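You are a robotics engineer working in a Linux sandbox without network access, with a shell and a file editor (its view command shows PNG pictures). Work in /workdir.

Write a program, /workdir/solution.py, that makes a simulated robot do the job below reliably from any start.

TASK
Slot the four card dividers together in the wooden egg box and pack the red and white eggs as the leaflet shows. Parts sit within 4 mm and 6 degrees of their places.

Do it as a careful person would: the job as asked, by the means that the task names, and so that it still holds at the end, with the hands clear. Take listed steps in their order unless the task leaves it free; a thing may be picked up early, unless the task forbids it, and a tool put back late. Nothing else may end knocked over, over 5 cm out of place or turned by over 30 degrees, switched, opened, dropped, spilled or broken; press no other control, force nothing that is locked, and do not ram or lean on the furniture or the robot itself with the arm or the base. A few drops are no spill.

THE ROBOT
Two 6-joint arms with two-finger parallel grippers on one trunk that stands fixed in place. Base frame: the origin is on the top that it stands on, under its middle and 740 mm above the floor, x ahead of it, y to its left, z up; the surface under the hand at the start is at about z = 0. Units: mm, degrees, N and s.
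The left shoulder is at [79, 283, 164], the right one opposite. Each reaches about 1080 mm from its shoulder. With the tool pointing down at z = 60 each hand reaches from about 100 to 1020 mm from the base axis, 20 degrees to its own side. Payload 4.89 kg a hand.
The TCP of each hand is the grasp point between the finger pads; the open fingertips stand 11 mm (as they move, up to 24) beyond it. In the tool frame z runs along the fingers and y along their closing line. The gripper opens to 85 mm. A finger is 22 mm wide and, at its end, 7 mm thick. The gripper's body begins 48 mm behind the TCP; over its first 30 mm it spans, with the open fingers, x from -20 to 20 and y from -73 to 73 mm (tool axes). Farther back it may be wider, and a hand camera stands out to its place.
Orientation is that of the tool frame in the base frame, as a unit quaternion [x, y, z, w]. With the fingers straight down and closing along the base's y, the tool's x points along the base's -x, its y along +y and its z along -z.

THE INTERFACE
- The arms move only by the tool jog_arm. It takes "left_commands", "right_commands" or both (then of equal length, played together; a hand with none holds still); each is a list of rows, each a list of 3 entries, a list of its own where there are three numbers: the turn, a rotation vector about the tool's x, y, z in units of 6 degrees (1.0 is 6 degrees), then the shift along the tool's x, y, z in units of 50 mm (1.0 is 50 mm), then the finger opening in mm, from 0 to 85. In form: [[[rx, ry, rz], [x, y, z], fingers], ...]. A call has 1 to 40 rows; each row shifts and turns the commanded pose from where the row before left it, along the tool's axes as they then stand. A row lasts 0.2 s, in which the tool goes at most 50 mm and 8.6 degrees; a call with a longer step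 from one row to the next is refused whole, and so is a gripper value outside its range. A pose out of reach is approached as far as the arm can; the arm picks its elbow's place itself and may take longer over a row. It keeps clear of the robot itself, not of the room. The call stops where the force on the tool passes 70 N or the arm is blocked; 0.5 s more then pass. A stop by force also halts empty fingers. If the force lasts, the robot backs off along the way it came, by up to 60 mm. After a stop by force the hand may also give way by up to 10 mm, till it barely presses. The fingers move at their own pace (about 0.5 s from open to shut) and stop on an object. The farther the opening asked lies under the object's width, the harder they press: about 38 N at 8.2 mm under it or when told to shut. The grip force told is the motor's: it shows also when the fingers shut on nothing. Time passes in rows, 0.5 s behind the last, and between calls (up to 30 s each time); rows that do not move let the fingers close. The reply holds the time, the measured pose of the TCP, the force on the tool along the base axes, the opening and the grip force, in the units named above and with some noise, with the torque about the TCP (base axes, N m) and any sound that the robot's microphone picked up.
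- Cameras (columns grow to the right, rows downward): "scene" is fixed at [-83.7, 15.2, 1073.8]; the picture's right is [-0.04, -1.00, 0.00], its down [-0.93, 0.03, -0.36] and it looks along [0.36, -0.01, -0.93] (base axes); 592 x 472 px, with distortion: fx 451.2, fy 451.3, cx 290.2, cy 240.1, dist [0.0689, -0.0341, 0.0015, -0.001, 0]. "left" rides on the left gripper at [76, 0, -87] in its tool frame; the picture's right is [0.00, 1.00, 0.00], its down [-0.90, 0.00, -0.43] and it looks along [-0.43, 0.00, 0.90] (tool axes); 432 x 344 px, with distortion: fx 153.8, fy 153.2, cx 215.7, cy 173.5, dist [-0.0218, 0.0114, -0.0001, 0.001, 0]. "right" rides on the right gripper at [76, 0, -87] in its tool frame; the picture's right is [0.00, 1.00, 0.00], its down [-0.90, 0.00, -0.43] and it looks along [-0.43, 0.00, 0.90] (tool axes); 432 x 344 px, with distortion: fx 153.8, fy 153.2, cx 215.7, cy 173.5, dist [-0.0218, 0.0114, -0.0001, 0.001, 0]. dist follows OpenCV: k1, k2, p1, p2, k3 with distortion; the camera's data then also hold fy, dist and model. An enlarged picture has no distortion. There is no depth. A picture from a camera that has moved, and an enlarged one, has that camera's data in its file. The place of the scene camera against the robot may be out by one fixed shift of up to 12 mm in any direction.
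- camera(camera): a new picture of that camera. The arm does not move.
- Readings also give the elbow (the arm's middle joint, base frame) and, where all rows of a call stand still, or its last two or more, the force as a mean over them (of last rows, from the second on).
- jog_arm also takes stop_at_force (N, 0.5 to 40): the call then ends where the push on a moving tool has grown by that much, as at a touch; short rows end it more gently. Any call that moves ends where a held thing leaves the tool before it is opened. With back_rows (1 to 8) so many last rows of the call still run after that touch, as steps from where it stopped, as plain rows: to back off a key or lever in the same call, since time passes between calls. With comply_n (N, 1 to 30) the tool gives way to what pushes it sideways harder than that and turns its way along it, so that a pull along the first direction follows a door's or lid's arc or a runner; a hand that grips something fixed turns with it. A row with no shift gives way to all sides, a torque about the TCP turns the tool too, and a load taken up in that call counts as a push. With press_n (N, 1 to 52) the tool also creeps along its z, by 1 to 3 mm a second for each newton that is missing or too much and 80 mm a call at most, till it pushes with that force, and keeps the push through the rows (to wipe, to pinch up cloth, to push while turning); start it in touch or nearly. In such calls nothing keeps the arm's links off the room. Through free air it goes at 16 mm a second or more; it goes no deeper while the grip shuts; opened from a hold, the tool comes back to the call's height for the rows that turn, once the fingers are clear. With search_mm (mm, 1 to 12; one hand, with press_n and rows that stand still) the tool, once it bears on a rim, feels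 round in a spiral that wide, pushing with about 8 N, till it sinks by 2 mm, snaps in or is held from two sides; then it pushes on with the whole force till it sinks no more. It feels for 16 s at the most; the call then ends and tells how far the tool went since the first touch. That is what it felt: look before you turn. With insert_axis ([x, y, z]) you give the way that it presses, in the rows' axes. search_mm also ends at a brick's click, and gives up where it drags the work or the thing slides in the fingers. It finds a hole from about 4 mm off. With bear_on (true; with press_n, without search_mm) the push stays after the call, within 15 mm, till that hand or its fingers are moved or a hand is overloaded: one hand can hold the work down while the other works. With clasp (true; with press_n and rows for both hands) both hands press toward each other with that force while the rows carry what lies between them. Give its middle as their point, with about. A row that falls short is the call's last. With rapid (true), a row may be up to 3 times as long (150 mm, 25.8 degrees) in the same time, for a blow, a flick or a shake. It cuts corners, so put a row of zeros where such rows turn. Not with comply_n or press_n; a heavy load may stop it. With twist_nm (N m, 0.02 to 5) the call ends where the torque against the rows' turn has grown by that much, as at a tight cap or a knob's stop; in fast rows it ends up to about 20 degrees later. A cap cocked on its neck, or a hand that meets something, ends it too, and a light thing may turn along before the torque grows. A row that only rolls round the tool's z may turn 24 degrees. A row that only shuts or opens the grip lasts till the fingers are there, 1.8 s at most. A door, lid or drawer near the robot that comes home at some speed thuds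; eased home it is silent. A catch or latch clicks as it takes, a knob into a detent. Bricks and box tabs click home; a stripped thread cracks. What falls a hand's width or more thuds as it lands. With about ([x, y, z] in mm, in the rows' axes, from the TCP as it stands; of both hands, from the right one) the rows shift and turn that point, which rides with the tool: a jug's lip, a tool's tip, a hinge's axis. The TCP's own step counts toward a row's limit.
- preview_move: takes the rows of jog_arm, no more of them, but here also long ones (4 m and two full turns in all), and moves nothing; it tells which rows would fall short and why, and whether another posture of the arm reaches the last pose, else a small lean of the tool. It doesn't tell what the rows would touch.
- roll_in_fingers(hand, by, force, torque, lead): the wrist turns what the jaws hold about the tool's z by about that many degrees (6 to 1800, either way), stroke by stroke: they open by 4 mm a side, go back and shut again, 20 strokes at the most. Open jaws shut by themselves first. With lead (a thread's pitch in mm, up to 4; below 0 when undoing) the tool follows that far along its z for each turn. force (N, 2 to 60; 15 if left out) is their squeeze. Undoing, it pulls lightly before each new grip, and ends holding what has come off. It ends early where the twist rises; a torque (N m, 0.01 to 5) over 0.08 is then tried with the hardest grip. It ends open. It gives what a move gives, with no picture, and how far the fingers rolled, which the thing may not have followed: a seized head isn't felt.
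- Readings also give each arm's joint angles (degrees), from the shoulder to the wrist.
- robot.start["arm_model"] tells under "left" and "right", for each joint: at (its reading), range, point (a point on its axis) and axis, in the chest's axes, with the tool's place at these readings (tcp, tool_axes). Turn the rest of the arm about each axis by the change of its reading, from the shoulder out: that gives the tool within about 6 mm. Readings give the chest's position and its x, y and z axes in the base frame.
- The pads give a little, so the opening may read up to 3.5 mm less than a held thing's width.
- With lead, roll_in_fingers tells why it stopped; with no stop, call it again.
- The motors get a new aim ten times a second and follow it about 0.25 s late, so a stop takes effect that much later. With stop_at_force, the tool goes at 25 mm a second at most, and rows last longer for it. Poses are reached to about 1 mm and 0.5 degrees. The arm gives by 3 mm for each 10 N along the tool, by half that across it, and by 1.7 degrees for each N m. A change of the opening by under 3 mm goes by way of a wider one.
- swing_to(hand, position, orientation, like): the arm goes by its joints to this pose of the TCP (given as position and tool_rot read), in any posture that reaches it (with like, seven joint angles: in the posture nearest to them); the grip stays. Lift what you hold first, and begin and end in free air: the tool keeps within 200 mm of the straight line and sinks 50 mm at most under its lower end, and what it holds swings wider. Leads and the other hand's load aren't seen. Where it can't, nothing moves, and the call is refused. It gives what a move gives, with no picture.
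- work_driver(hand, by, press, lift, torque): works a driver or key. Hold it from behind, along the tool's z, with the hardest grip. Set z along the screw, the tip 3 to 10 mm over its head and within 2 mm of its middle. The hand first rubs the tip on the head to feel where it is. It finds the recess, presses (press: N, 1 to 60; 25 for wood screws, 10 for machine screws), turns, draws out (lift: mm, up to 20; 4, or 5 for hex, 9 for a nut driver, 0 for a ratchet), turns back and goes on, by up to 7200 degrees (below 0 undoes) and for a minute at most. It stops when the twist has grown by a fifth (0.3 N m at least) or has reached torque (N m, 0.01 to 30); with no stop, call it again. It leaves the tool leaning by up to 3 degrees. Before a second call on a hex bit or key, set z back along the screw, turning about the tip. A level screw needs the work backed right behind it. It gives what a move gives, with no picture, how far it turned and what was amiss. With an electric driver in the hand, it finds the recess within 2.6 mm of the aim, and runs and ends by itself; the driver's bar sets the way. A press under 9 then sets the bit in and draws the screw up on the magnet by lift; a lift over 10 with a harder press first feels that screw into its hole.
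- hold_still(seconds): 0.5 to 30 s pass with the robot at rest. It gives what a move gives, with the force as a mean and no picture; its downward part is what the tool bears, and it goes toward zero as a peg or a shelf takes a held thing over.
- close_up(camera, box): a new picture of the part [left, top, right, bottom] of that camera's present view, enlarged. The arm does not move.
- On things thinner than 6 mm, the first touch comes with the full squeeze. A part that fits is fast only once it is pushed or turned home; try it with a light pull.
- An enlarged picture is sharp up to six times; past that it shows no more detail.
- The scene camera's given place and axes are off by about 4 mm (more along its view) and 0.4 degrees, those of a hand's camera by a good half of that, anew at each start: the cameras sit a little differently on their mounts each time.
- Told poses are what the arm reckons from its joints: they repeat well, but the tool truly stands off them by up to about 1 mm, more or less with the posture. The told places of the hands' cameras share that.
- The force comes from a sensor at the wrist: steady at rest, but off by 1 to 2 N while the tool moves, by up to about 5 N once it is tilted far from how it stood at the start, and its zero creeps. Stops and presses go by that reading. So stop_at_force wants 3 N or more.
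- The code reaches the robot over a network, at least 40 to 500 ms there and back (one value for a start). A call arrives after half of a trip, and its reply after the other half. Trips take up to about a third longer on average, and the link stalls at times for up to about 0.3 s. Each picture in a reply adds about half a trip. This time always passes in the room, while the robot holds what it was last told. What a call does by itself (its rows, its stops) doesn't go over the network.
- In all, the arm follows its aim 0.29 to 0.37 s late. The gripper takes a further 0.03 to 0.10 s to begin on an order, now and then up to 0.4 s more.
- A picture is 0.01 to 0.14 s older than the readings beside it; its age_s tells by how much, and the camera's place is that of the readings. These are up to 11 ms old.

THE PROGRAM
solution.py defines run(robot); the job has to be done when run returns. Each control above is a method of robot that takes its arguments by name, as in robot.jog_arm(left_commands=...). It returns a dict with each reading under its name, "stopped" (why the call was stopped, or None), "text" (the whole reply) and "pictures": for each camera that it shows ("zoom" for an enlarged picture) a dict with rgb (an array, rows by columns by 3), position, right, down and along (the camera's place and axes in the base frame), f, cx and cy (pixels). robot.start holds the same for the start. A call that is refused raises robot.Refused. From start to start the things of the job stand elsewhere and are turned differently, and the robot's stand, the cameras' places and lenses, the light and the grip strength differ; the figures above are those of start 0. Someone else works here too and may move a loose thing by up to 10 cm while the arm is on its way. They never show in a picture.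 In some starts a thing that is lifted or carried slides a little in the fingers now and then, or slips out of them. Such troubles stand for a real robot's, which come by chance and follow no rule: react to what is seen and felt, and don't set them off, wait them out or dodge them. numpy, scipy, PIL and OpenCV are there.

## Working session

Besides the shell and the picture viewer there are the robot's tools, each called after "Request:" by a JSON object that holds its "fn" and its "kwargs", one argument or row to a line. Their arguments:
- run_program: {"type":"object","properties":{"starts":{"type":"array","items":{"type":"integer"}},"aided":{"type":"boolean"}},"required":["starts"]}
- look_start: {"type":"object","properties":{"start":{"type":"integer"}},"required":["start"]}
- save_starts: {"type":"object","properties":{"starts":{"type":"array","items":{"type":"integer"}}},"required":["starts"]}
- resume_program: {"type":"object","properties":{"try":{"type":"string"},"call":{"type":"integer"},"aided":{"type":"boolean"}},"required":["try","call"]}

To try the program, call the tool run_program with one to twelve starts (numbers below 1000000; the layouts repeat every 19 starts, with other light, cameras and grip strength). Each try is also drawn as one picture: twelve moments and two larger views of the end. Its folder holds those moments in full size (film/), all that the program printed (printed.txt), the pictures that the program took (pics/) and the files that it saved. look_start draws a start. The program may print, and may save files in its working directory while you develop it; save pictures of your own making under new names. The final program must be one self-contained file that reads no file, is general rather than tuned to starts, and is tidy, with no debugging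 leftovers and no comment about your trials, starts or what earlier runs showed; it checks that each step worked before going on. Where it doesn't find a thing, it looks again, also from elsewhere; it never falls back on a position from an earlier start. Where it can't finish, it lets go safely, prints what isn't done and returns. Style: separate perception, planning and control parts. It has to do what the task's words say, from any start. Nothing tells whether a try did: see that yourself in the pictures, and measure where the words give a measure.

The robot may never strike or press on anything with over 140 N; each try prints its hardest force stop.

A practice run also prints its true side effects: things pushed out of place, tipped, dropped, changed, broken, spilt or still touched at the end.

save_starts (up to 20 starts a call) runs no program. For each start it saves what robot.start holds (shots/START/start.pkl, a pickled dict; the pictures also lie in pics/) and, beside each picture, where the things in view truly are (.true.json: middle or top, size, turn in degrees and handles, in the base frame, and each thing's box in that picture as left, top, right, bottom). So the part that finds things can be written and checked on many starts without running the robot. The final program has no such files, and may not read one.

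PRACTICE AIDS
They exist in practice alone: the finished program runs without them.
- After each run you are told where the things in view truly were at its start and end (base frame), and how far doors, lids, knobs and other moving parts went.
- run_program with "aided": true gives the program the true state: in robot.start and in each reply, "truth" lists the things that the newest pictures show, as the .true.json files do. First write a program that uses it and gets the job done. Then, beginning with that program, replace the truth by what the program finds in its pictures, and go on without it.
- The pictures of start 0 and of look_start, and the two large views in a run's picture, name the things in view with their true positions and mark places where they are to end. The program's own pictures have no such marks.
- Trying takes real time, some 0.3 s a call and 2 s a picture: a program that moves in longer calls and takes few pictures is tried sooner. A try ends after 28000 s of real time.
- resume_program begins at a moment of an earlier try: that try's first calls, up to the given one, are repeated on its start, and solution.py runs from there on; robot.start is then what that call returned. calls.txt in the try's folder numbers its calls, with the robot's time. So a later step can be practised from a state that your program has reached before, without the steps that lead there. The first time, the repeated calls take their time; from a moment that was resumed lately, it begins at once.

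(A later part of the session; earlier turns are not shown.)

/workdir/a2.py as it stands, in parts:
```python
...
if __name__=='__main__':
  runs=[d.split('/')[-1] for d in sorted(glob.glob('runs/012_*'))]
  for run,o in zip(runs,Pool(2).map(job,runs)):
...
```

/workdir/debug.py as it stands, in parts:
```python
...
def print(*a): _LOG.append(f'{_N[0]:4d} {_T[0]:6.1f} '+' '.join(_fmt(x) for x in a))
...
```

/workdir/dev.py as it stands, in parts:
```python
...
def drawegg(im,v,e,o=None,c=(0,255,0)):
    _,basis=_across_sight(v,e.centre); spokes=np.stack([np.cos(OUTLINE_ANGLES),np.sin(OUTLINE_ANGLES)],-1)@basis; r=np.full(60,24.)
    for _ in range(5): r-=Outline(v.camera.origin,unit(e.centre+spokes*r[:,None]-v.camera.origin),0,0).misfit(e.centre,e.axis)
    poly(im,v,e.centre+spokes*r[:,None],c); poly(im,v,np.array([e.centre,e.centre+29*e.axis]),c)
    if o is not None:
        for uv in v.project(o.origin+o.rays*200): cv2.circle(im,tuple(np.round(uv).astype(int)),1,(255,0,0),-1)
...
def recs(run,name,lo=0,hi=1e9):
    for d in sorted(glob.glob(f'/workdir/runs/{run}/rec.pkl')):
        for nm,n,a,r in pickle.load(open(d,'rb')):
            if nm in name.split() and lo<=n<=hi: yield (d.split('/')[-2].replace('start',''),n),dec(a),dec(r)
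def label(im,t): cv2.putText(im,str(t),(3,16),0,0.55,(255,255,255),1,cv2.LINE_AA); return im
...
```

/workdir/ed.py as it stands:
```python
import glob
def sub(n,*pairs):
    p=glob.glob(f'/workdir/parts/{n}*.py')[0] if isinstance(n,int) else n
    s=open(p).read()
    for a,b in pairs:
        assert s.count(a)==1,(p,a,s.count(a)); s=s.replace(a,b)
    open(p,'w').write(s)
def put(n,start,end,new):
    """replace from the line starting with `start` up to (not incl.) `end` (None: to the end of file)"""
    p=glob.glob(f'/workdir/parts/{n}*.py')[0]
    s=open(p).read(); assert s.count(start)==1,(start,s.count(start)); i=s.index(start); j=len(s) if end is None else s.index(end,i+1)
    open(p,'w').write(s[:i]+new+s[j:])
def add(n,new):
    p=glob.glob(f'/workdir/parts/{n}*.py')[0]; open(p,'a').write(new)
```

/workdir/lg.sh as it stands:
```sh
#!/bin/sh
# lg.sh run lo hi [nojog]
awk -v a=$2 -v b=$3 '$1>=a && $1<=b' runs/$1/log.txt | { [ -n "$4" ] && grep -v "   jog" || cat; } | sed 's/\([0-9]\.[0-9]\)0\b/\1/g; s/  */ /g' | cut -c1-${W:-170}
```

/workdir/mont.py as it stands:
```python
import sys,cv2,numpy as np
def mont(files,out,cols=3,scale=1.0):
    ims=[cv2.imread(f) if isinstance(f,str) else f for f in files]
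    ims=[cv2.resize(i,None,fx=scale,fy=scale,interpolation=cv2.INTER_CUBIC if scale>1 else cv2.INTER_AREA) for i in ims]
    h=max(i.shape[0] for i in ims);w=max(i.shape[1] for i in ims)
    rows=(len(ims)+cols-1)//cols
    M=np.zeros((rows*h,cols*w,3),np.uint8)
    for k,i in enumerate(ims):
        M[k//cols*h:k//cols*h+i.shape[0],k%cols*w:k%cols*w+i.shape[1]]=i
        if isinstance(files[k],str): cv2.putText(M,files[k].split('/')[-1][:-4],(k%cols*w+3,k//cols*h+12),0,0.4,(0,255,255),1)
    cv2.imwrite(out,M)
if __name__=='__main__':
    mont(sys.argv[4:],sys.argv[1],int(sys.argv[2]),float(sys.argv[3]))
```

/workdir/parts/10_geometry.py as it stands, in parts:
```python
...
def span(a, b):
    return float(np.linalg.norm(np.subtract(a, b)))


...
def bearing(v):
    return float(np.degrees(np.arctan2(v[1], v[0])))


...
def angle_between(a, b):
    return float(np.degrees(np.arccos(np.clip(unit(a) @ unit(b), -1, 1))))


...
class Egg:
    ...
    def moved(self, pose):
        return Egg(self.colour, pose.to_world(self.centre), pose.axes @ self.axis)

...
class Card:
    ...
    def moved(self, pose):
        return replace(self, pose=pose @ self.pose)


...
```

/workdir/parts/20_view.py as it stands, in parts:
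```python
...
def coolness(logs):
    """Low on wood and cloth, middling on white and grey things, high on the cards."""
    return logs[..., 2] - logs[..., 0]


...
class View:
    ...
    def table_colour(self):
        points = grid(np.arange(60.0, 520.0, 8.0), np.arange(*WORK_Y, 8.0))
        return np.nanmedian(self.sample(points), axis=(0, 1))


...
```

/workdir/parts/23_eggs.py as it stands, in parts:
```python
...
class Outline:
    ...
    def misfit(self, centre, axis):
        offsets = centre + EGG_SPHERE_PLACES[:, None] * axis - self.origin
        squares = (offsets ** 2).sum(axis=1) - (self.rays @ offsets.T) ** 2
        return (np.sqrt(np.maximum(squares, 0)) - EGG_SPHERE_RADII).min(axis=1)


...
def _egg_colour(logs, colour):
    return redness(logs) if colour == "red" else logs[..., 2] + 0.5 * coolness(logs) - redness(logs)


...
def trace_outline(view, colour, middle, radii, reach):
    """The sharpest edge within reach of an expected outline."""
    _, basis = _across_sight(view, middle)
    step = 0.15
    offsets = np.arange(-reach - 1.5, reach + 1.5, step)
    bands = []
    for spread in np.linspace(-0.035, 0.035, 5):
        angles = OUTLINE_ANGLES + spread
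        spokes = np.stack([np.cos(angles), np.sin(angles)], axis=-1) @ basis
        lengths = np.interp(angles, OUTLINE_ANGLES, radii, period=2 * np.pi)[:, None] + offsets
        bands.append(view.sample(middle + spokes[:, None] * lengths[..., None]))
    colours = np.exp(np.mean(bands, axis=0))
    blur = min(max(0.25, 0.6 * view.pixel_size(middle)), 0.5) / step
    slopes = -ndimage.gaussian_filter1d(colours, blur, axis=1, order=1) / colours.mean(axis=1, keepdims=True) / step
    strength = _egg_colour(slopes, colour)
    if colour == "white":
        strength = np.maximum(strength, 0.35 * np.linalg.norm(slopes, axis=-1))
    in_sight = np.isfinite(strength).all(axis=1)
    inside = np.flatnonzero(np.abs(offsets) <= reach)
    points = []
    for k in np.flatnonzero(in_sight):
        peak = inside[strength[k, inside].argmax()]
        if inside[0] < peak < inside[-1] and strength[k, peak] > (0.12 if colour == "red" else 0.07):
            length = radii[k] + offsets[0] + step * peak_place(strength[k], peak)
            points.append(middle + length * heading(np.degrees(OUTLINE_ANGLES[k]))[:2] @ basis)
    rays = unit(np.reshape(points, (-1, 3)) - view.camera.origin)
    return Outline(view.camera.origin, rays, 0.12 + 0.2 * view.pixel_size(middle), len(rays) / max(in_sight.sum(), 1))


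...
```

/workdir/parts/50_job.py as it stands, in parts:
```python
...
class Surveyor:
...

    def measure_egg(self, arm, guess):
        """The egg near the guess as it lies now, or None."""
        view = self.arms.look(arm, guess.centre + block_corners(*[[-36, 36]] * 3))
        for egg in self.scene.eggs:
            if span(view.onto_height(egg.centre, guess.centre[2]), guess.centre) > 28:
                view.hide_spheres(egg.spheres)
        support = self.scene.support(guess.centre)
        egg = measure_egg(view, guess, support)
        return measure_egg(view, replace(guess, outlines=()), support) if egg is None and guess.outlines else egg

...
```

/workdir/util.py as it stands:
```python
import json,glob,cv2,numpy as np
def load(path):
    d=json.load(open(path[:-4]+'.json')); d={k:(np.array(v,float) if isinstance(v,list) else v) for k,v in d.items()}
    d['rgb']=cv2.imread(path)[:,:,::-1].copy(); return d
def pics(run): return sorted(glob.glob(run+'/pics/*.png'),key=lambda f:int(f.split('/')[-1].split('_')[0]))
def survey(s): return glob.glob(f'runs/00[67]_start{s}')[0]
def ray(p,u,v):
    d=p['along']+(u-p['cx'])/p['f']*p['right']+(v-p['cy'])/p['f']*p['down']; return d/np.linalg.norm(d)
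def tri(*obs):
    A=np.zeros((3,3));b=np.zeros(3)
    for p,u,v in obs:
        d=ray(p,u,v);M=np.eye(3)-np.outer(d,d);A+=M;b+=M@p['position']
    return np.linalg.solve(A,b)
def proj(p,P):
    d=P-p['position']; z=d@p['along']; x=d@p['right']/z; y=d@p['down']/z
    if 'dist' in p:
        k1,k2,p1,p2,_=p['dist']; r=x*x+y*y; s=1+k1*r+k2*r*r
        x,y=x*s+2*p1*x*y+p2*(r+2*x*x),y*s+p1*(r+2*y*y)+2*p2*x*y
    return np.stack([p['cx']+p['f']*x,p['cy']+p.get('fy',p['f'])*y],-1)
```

View /workdir/tmp/a.png

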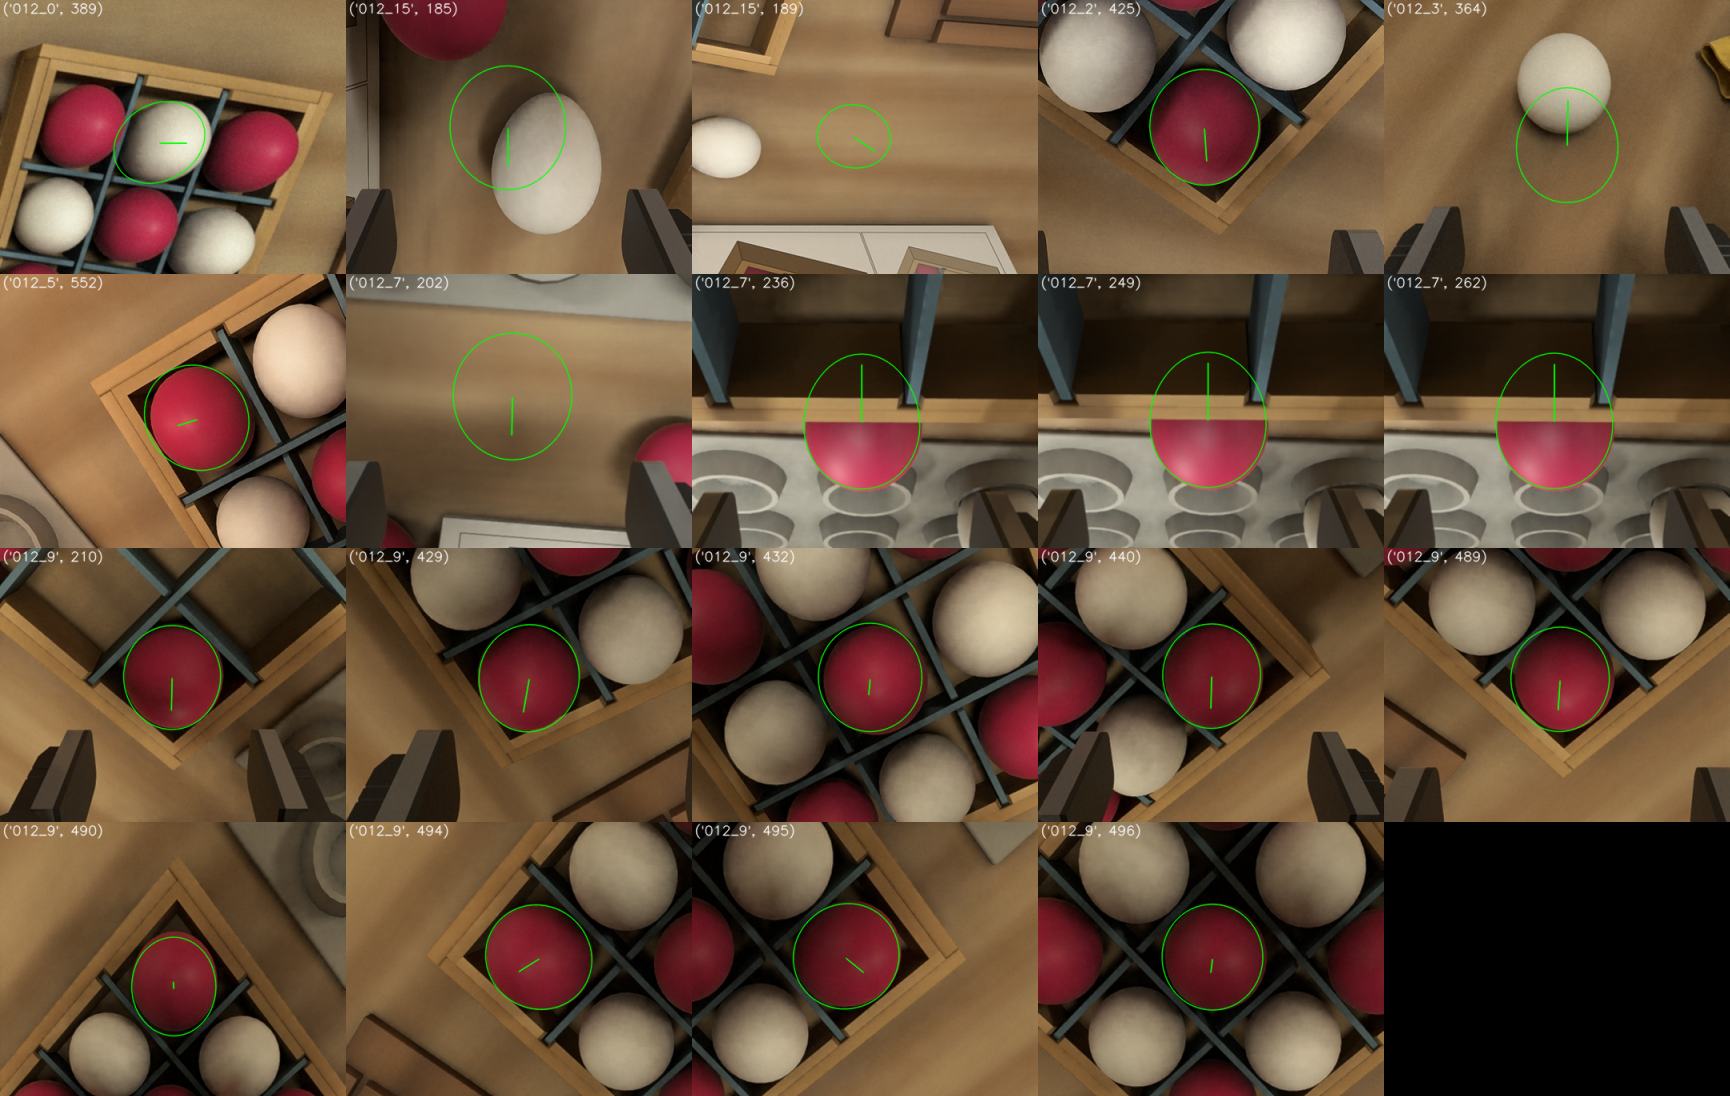

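```bash
cd /workdir && python3 - <<'E'
from ed import *
sub(23,('''    strength = _egg_colour(slopes, colour)
    if colour == "white":
        strength = np.maximum(strength, 0.35 * np.linalg.norm(slopes, axis=-1))
''','''    any_edge = slopes[..., 0] * 0.5 if colour == "red" else np.linalg.norm(slopes, axis=-1) * 0.35
    strength = np.maximum(_egg_colour(slopes, colour), any_edge)
'''),('(0.12 if colour == "red" else 0.07)','(0.09 if colour == "red" else 0.07)'))
E
cat > a1.py <<'E'
from dev import *
from multiprocessing import Pool
def job(run):
  out=[];q=[]
  for key,a,r in recs(run,'measure_egg'):
    v,g,s=a[:3]
    if g.colour!='red' and r is not None: 
        o=r.outlines[-1]; q.append(('white',(np.abs(o.misfit(r.centre,r.axis))<3*o.noise).mean()*o.share,s>10)); continue
    n=measure_egg(*a)
    if n is not None: o=n.outlines[-1]; q.append((g.colour,(np.abs(o.misfit(n.centre,n.axis))<3*o.noise).mean()*o.share,s>10))
    if (n is None)!=(r is None) or (n is not None and (span(n.centre,r.centre)>1 or angle_between(n.axis,r.axis)>4)) or (n is None and g.centre[2]!=26 and not g.outlines): out.append(' '.join(map(dev._fmt,(key,r,'|',n))))
  return out,q
import dev
runs=[d.split('/')[-1] for d in sorted(glob.glob('runs/012_*'))]
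R=Pool(2).map(job,runs)
for o,q in R: print('\n'.join(o[:6]))
Q=sum((q for o,q in R),[])
for c in('red','white'):
  for b in(False,True): print(c,b,np.percentile([x[1]*100 for x in Q if x[0]==c and x[2]==b],[0,2,5,20,50]))
E
OMP_NUM_THREADS=1 python3 a1.py | grep . | head -50
```

```text
(012_0, 46) R[122.9 182.4  28.2] t0 | R[123.4 181.1  29.3] t0
(012_0, 49) R[149.8 -43.   28.3] t0 | R[150.2 -43.5  29.3] t0
(012_0, 202) R[270.5 134.3  42. ] t0 | R[271.4 133.1  44.4] t0
(012_0, 219) R[372.3 119.1  41.6] t0 | R[371.7 118.   44.2] t0
(012_0, 236) R[313.1  74.   42.3] t0 | R[312.9  74.2  44.1] t0
(012_0, 253) R[359.2  14.   41.7] t0 | R[357.1  16.6  44.5] t0
(012_10, 178) R[190.5  65.4  41.9] t0 | R[191.2  64.1  44.6] t0
(012_10, 195) R[137.6 -23.3  42. ] t0 | R[139.  -23.   44.3] t0
(012_10, 212) R[280.3  11.6  41.8] t0 | R[280.1  11.6  44.1] t0
(012_10, 243) R[210.5  -6.   42.5] t0 | R[210.5  -6.   44.4] t0
(012_10, 264) R[224.2 -76.   43. ] t0 | R[223.8 -74.7  44.2] t0
(012_10, 378) R[138.8 -23.4  42.6] t0 | R[139.  -23.2  44.1] t0
(012_13, 47) R[118.8  47.   28.3] t0 | R[119.4  46.3  29.4] t0
(012_13, 182) R[353.7 142.7  42.3] t0 | R[353.  141.6  44.3] t0
(012_13, 199) R[249.7 141.7  42.1] t0 | R[250.6 140.8  44.3] t0
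(012_13, 216) R[353.1  39.5  42.5] t0 | R[352.8  39.7  44.3] t0
(012_13, 233) R[301.5  91.5  40.9] t0 | R[302.5  90.4  44.9] t0
(012_13, 288) R[249.2  39.1  42.4] t0 | R[249.   39.4  44.3] t0
(012_14, 181) R[337.2  73.9  42.7] t0 | R[337.   73.2  44. ] t0
(012_14, 198) R[234.9  67.   42.1] t0 | R[235.3  66.2  44.5] t0
(012_14, 215) R[289.3  18.2  41.9] t0 | R[290.2  17.4  43.8] t0
(012_14, 233) R[344.6 -28.6  42.4] t0 | R[343.1 -27.7  44.4] t0
(012_14, 250) R[240.6 -36.8  41.9] t0 | R[240.4 -36.7  44.4] t0
(012_15, 182) R[243.8  32.7  42. ] t0 | R[244.6  31.6  44.1] t0
(012_15, 185) None | None
(012_15, 189) None | None
(012_15, 209) R[226.4 -70.6  41.5] t0 | R[227.2 -70.2  43.7] t0
(012_15, 226) R[346.1  12.4  41.7] t0 | R[346.   12.4  43.7] t0
(012_15, 262) R[285.4 -27.9  42.7] t0 | R[284.8 -28.9  44.1] t0
(012_2, 53) R[155.5 107.1  28.5] t0 | R[155.9 106.3  29.5] t0
(012_2, 56) R[130.3  -5.8  28.6] t0 | R[130.8  -6.3  29.6] t0
(012_2, 177) R[393.9 121.6  42.4] t0 | R[393. 121.  44.] t0
(012_2, 194) R[299.3 163.1  41.3] t0 | R[299.8 161.6  44. ] t0
(012_2, 211) R[257.6  67.9  41.5] t0 | R[258.9  68.2  44.3] t0
(012_2, 228) R[352.9  27.2  42.4] t0 | R[354.2  27.4  44.5] t0
(012_3, 48) R[148.2 125.3  28. ] t0 | R[148.7 124.3  29.1] t0
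(012_3, 191) R[395.4  61.3  42.2] t0 | R[395.   60.5  43.9] t0
(012_3, 208) R[388.3 -42.7  42.4] t0 | R[388.2 -42.5  43.8] t0
(012_3, 225) R[338.6  12.5  42.1] t0 | R[338.5  12.7  43.6] t0
(012_3, 242) R[291.3  67.7  42.3] t0 | R[292.4  66.9  43.9] t0
(012_3, 263) R[287.6 -38.6  42.7] t0 | R[288.4 -37.8  43.8] t0
(012_5, 199) R[ 440.2 -143.2   42.2] t0 | R[ 440.  -142.9   43.6] t0
(012_5, 216) R[447.4 -38.6  41.7] t0 | R[446.7 -39.6  43.8] t0
(012_5, 233) R[343.4 -32.8  41.7] t0 | R[344.6 -33.7  44. ] t0
(012_5, 250) R[392.7 -88.6  42.2] t0 | R[394.  -87.7  44.2] t0
(012_5, 311) R[ 336.7 -137.4   42.1] t0 | R[ 337.9 -136.7   44.3] t0
(012_5, 548) R[ 440.  -142.9   43.4] t0 | R[ 439.9 -142.6   44.4] t0
(012_7, 178) R[228.3 163.5  41.8] t0 | R[229.5 162.2  44.6] t0
(012_7, 202) None | None
(012_7, 231) R[336.8 166.4  42.8] t0 | R[336.3 165.7  43.5] t0
```

```bash
cd /workdir && W=200 ./lg.sh 012_start3 348 365; echo; ./lg.sh 012_start0 70 94
```

```text
 348 499.5 measure_egg W[ 400.4 -415.5 23.8] t49 b-92 0.0 => W[ 401.1 -416.7 22.5] t72 b-82
 348 499.5 # take_egg
 348 499.5 next_egg_transfer => right W[ 401.1 -416.7 22.5] t72 b-82 g<[ 401.1 -416.8 34.7] y-82.1 l16> o62 -> W[ 500. -395. 29.] t0 c81
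 350 507.8 jog r 29 (403.2, -431.8, 87.1) F (-0.6, -0.8, 1.5) M (0.05, -0.11, 0.0) 62.9 0.1 
 351 507.8 measure_egg W[ 401.1 -416.7 22.5] t72 b-82 0.0 => W[ 400.3 -416.1 22.7] t69 b-82
 352 509.5 jog r 2 (401.8, -428.6, 78.7) F (-0.3, -0.8, 1.4) M (0.06, -0.06, 0.02) 62.9 0.1 
 353 512.4 jog r 11 6.0 (400.6, -415.8, 34.7) F (-0.4, -0.7, 1.2) M (0.04, -0.08, 0.01) 62.9 0.0 
 354 513.4 jog r 1 (400.6, -415.8, 35.0) F (-0.5, -0.5, 1.5) M (0.02, -0.09, 0.0) 42.9 25.1 
 355 514.3 jog r 1 (400.6, -415.8, 35.0) F (-0.4, -0.5, 1.7) M (0.01, -0.08, 0.01) 42.9 24.7 
 356 516.0 jog r 5 (400.5, -415.9, 50.1) F (-0.9, -0.4, -0.5) M (0.05, -0.13, -0.04) 42.9 24.6 
 356 516.0 # set_egg_down right
 358 520.0 jog r 15 (495.6, -384.0, 112.7) F (-1.6, -0.2, 0.9) M (0.15, 0.04, 0.12) 42.9 25.1 
 359 520.0 held_egg W[ 3.7 0.3 11.8] t127 b-0 => W[ 5.2 1.2 19.5] t121 b1
 360 521.7 jog r 4 (493.9, -377.3, 80.5) F (-0.7, -0.5, 0.5) M (0.13, 0.11, 0.04) 42.9 24.6 
 361 526.1 jog r 19 3.5 (494.3, -377.6, 33.1) F (-1.1, -0.2, 1.9) M (0.17, 0.08, 0.08) 42.9 24.8 STOP
 361 526.1 short -3.41
 362 527.1 jog r 1 (494.4, -377.5, 33.0) F (-0.8, -0.3, 1.4) M (0.14, 0.11, 0.04) 64.4 0.1 
 363 529.2 jog r 7 (477.3, -337.5, 66.2) F (-1.3, -0.9, 1.0) M (0.15, 0.03, 0.1) 64.4 0.0 
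 364 529.2 measure_egg W[ 500.6 -395.2 25.6] t5 b-73 0.0 => None
 364 529.2 Looking again: the egg didn't stay where it was put.
 364 529.2 # survey

 71 80.5 jog l 17 (311.8, 329.4, 101.2) F (0.3, -0.4, 0.2) M (0.07, 0.05, 0.03) 20.0 0.0 
 72 80.5 fit_card <[311.5 329.6 36. ] y85.1> => <[311.6 329.2 36. ] y85.1>
 72 80.5 notch_contrast => 0.65
 73 81.9 jog l 2 (312.0, 329.5, 91.3) F (-0.1, -0.3, 0.0) M (0.05, -0.02, 0.02) 20.0 0.1 
 74 84.9 jog l 11 6.0 (312.3, 329.3, 46.5) F (-0.3, -0.2, 0.3) M (0.04, -0.04, 0.01) 20.0 0.0 
 75 86.0 jog l 1 (312.1, 329.3, 46.5) F (-1.4, -0.1, 0.5) M (0.05, -0.04, -0.02) 2.8 32.9 
 76 87.0 jog l 1 (312.1, 329.3, 46.5) F (-1.2, -0.2, 0.5) M (0.06, -0.02, -0.03) 2.8 33.1 
 77 88.8 jog l 5 (311.8, 329.3, 61.3) F (-0.2, -0.3, -0.3) M (0.06, -0.03, -0.01) 2.8 32.2 
 77 88.8 # slot_card left
 79 92.9 jog l 15 (340.8, 69.9, 102.9) F (0.1, -0.1, -0.2) M (0.04, 0.0, 0.02) 2.8 33.0 
 80 92.9 fit_box => <[315.6 72.5 0.2] y-98.3>
 81 92.9 held_card card<[ 0.1 0.4 10.5] y-179.7>U => card<[-0.8 0.4 10.5] y-179.7>U
 82 94.6 jog l 2 (341.8, 67.8, 98.7) F (-0.1, 0.5, 0.2) M (-0.06, -0.01, 0.01) 2.8 32.4 
 83 97.9 jog l 12 5.0 (341.6, 67.8, 78.1) F (-1.0, 0.4, 0.0) M (-0.03, -0.05, -0.02) 2.8 32.5 STOP
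 83 97.9 short 25.35
 84 99.8 jog l 6 (341.9, 67.9, 103.2) F (0.1, -0.1, -0.1) M (0.01, -0.01, 0.0) 2.8 32.2 
 85 99.8 held_card card<[-0.8 0.4 10.5] y-179.7>U => card<[-0.8 0.4 10.5] y-179.7>U
 86 101.3 jog l 2 (342.0, 69.1, 99.1) F (0.0, -0.1, -0.3) M (0.02, 0.0, 0.01) 2.8 32.9 
 87 104.3 jog l 12 5.0 (342.4, 69.8, 79.9) F (-0.2, 0.2, 2.2) M (-0.16, -0.02, 0.02) 2.8 33.2 STOP
 87 104.3 short 27.15
 88 106.3 jog l 6 (342.1, 69.9, 102.1) F (0.1, 0.1, -0.3) M (-0.02, 0.01, 0.0) 2.8 32.3 
 89 106.3 held_card card<[-0.8 0.4 10.5] y-179.7>U => card<[-0.8 0.4 10.5] y-179.7>U
 90 107.7 jog l 2 (341.1, 66.3, 98.7) F (-0.1, 0.0, -0.1) M (0.02, -0.01, 0.0) 2.8 33.2 
 91 110.8 jog l 12 5.0 (341.6, 66.3, 80.0) F (-0.1, 0.4, 1.1) M (0.06, -0.04, 0.0) 2.8 32.5 STOP
 91 110.8 short 27.25
 92 112.8 jog l 6 (341.3, 66.4, 102.3) F (-0.3, -0.1, -0.5) M (0.03, -0.05, 0.0) 2.8 32.9 
 92 112.8 Looking again: the card doesn't enter its grooves.
 92 112.8 # slot_card left
 93 112.8 fit_box => <[315.6 72.7 0.3] y-98.3>
 94 112.8 held_card card<[-0.8 0.4 10.5] y-179.7>U => card<[-0.8 0.4 10.5] y-179.7>U
```

```bash
cd /workdir && sed -i 's/span(n.centre,r.centre)>1 or/span(n.centre,r.centre)>4.5 or/' a1.py && OMP_NUM_THREADS=1 python3 a1.py | grep . | head -30; cat > a3.py <<'E'
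from dev import *
ims=[]
for key,a,r in recs('012_start3','measure_egg held_egg',330,400):
    v=a[0]
    if r is None: continue
    e=r if len(a)>2 else r.moved(v.tool)
    if e.centre[1]>-300: continue
    im=v.raw; drawegg(im,v,e); ims.append(label(im,(key[1],round(e.tilt),round(bearing(e.axis)))))
mont(ims[:10],'tmp/a.png',5,0.8)
E
python3 a3.py
```

```text
(012_0, 389) None | None
(012_15, 185) None | None
(012_15, 189) None | None
(012_2, 425) None | R[393.4 120.9  44.3] t0
(012_3, 364) None | None
(012_5, 552) None | R[ 337.4 -136.4   44.8] t0
(012_7, 202) None | None
(012_7, 236) None | None
(012_7, 249) None | None
(012_7, 262) None | R[304.8 -15.7  21.1] t96 b-86
(012_9, 210) None | R[234.   30.   44.6] t0
(012_9, 429) None | R[338.6 129.5  45.3] t0
(012_9, 432) None | R[285.8  80.1  45.4] t0
(012_9, 440) None | R[233.5  30.   44.8] t0
(012_9, 440) None | R[233.6  29.9  45.1] t0
(012_9, 445) None | R[286.   79.3  45.5] t0
red False [ 61.7  85.   98.3 100.  100. ]
red True [70.2 75.  76.3 81.7 86.7]
white False [71.7 83.  86.9 93.3 98.3]
white True [62.2 71.1 75.  83.  88.9]
```

View /workdir/tmp/a.png

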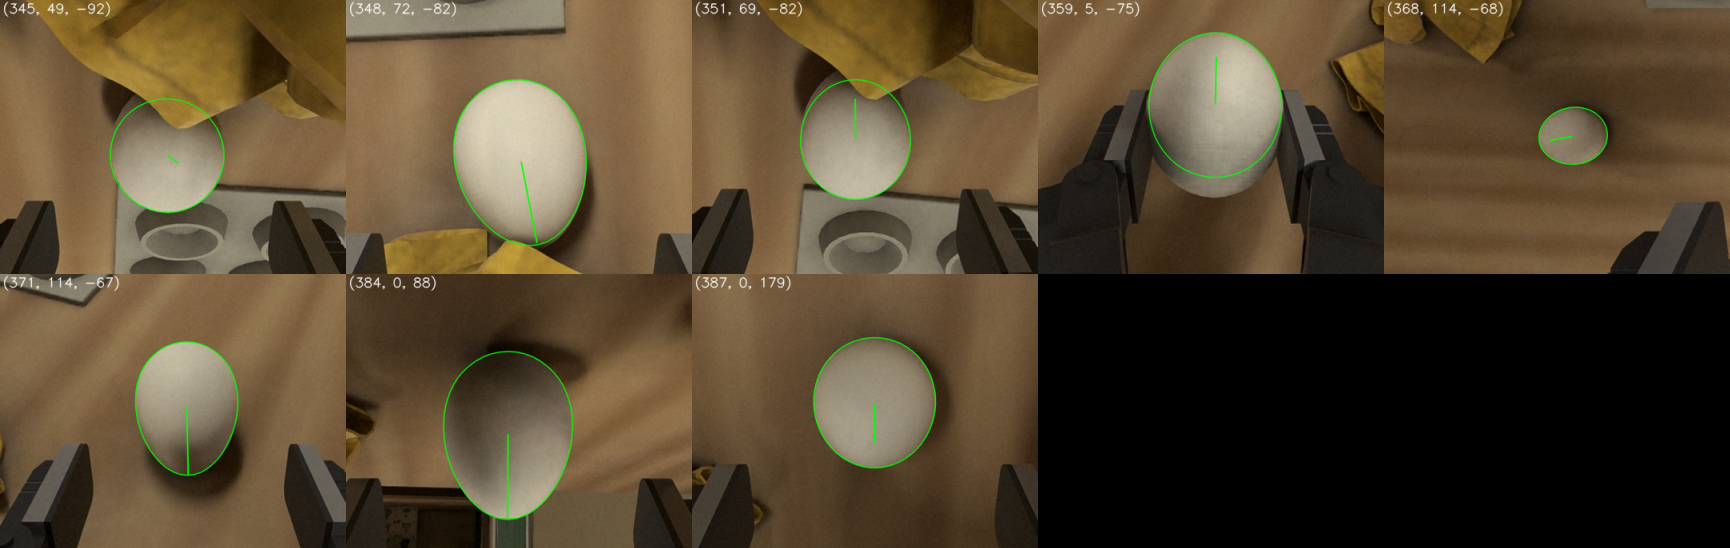

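```bash
cd /workdir && ls runs/012_start7; for r in 012_start7 012_start10 012_start13 011_start1; do echo == $r; grep -B7 "has lost" runs/$r/log.txt | grep -E "jog|lost|!!" | sed 's/ M (.*) / /; s/  */ /g' | cut -c1-150; done; grep -h "^ *[0-9]* .*measure_egg" runs/012_start15/log.txt | awk '$1>=183 && $1<=196' | sed 's/  */ /g'
```

```text
calls.txt
film
film.png
log.txt
pics
printed.txt
rec.pkl
solution.py
== 012_start7
 183 297.0 jog r 11 6.00 (523.30, -253.00, 52.10) F (0.00, 0.10, 0.00) 62.40 0.00 
 184 299.0 jog r 1 (523.20, -253.00, 52.30) F (0.10, -0.30, 0.00) 40.20 21.40 
 185 300.1 jog r 1 (523.20, -253.00, 52.30) F (0.20, -0.10, -0.10) 40.20 20.90 
 186 302.1 jog r 5 (523.10, -253.20, 67.10) F (-0.10, -0.30, -1.10) 40.20 20.80 
 188 305.2 jog r 20 (485.00, -165.10, 135.70) F (-0.50, -0.20, -0.40) 34.30 0.10 STOP
 188 305.2 !! (stopped in row 9 (right hand): the held thing left the tool; the commanded pose is now the measured one)
 188 305.2 Looking again: the right hand has lost what it held.
== 012_start10
 217 287.5 jog r 11 6.00 (284.60, -390.20, 52.80) F (0.50, 0.20, 0.10) 62.40 0.20 
 218 289.2 jog r 1 (284.70, -390.10, 53.20) F (-0.50, 0.10, 3.40) 41.60 26.30 
 219 290.1 jog r 1 (284.70, -390.20, 53.20) F (-0.10, 0.00, 3.30) 41.60 26.00 
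 220 291.7 jog r 5 (285.40, -389.90, 67.60) F (0.30, 0.10, -0.80) 41.60 26.30 
 222 294.2 jog r 18 (265.90, -288.50, 135.80) F (0.10, 0.30, 0.00) 34.90 0.00 STOP
 222 294.2 !! (stopped in row 9 (right hand): the held thing left the tool; the commanded pose is now the measured one)
 222 294.2 Looking again: the right hand has lost what it held.
== 012_start13
 238 325.2 jog r 11 6.00 (367.80, -322.40, 42.60) F (0.80, 0.00, -0.70) 62.40 0.20 
 239 326.9 jog r 1 (368.20, -322.70, 42.70) F (0.20, 0.20, 3.20) 41.20 22.60 
 240 327.8 jog r 1 (368.20, -322.70, 42.70) F (0.10, 0.10, 3.10) 41.20 21.90 
 241 329.5 jog r 5 (368.30, -322.40, 57.30) F (-0.20, -0.20, -2.40) 41.20 21.90 
 243 335.3 jog r 26 (509.50, -451.50, 121.50) F (1.30, -0.20, -1.00) 34.00 0.10 STOP
 243 335.3 !! (stopped in row 25 (right hand): the held thing left the tool; the commanded pose is now the measured one)
 243 335.3 Looking again: the right hand has lost what it held.
 327 460.9 jog r 11 6.00 (347.20, -186.70, 57.90) F (-0.50, 0.70, -0.40) 61.90 0.00 
 328 461.9 jog r 1 (347.20, -186.70, 58.20) F (-1.60, 0.60, 2.20) 42.00 32.80 
 329 462.8 jog r 1 (347.20, -186.70, 58.20) F (-1.10, 1.30, 1.80) 42.00 32.20 
 330 464.5 jog r 5 (346.90, -186.90, 72.20) F (-0.50, 0.60, -1.30) 42.00 32.70 
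 332 467.1 jog r 15 (372.40, -93.40, 154.30) F (-0.90, 0.50, -0.80) 34.40 0.00 STOP
 332 467.1 !! (heard: thud, stopped in row 9 (right hand): the held thing left the tool; the commanded pose is now the measured one)
 332 467.1 Looking again: the right hand has lost what it held.
== 011_start1
 84 83.3 jog l 11 6.00 (268.40, 308.30, 47.20) F (-0.40, -0.70, 0.20) 19.50 0.10 
 85 84.5 jog l 1 (268.40, 308.20, 47.20) F (0.00, -0.70, 0.10) 2.90 28.00 
 86 85.4 jog l 1 (268.40, 308.20, 47.20) F (0.00, -0.80, 0.00) 2.90 27.30 
 87 87.2 jog l 5 (268.70, 308.00, 62.10) F (0.30, -0.10, -0.50) 2.90 27.70 
 89 89.9 jog l 15 (273.10, 178.60, 128.90) F (0.20, 0.80, -0.80) 0.00 26.40 STOP
 89 89.9 !! (stopped in row 10 (left hand): the held thing left the tool; the commanded pose is now the measured one)
 89 89.9 Looking again: the left hand has lost what it held.
 185 320.6 measure_egg R[464.7 2.9 28.6] t0 0.00 => None
 185 320.6 measure_egg R[464.7 2.9 28.6] t0 0.00 => None
 189 326.3 measure_egg W[438.1 115.5 29.3] t0 0.00 => None
 189 326.3 measure_egg W[438.1 115.5 29.3] t0 0.00 => None
 190 326.3 measure_egg W[ 447.1 -405.7 29.4] t0 0.00 => W[ 446.4 -408. 29.8] t0
 191 326.3 measure_egg R[484. -48. 26.] t0 0.00 => R[495.7 -46.6 22.4] t67 b-82
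 192 326.3 measure_egg W[448. 24. 26.] t0 0.00 => W[448.6 21.5 20.2] t106 b-94
 195 335.3 measure_egg R[ 436.8 -119.4 28.6] t0 0.00 => R[ 435.7 -119.9 29.4] t0
```

```bash
cd /workdir && sed -n '/^def finger_spheres/,$p' parts/30_arm_model.py; grep -n "in_range" -B3 -A3 parts/30_arm_model.py | head -30; cat tmp/x.py; cat > a3.py <<'E'
from dev import *
ims=[]
for key,a,r in list(recs('011_start1','spot_cards',100,200))[:2]+list(recs('011_start1','fit_card',100,200))[:2]:
    v=a[0]; ims.append(label(v.raw,key)); c=coolness(v.logs); print(coolness(v.table_colour()),np.nanmedian(c))
    ims.append(cv2.applyColorMap(np.clip(np.nan_to_num(c-np.nanmedian(c))*200,0,255).astype(np.uint8),cv2.COLORMAP_JET))
mont(ims,'tmp/a.png',4,1)
E
python3 a3.py
```

```text
def finger_spheres(opening):
    """Rows of x, y, z and radius that cover the pads and their carriers, in the tool frame."""
    face, tip = opening / 2, fingertip_reach(opening)
    rows = [(x, face + y, tip - back, 1.0) for x in (-10, -5, 0, 5, 10) for y in (1, 6.5)
            for back in (1, 7, 14, 22, 30, 37)]
    rows += [(x, face + 10, tip - back, 4.0) for x in (-3.5, 3.5) for back in (10, 18, 26, 34)]
    rows += [(x, face + y, tip - 47, 8.0) for x in (-7, 7) for y in (8, 17, 26)]
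    return np.concatenate([np.array(rows), np.array(rows) * [1, -1, 1, 1]])


def hand_spheres(opening):
    """The same for the finger linkage, the gripper's body and its camera."""
    face, tip = opening / 2, fingertip_reach(opening)
    knee = np.array([min(56 + face / 3, 62), -63 - 0.55 * face])
    rows = [(x, y, z, 10.0) for x in (-10, 10) for y, z in np.linspace([face + 24, tip - 52], knee, 4)]
    rows += [(0, 22, -72, 25.0), (-42, 7, -90, 15.0), (-42, 7, -110, 15.0), (81, 6, -97, 20.0)]
    middle = [(0, 0, -68, 22.0), (0, 0, -110, 41.0), (0, 0, -140, 41.0), (52, 0, -110, 12.0)]
    return np.concatenate([np.array(rows), np.array(rows) * [1, -1, 1, 1], middle])


54-        nod = lean + bend + np.arctan2(link[:, 2], dot(link, outward))
55-        roll = np.arctan2(dot(np.cross(tool_x, link), tool_z), -dot(link, tool_x))
56-        self.joints = np.degrees(np.stack([swing, lean, bend, nod, np.arccos(dot(tool_z, inward)), roll], axis=-1))
57:        self.in_range = ((self.joints > JOINT_LOW) & (self.joints < JOINT_HIGH)).all(axis=1)
58:        self.in_range &= np.hypot(x, y) > WRIST_OFFSET + 25
59-
60-        elbow = SHOULDER + UPPER_ARM * (np.sin(lean)[:, None] * outward + np.cos(lean)[:, None] * UP)
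61-        forearm_end = knuckle - (WRIST_OFFSET - FOREARM_OFFSET) * inward

_tc=Job.take_card
def _t(self):
    if len(self.scene.cards)+len(self.scene.filled)<4: raise RuntimeError("card lost")
    _tc(self)
Job.take_card=_t
LOOKOUTS=LOOKOUTS[:4]
-0.5190916 -0.5700159
-0.5466032 -0.5198736
-0.5084753 -0.5702393
-0.40377808 -0.5195546
```

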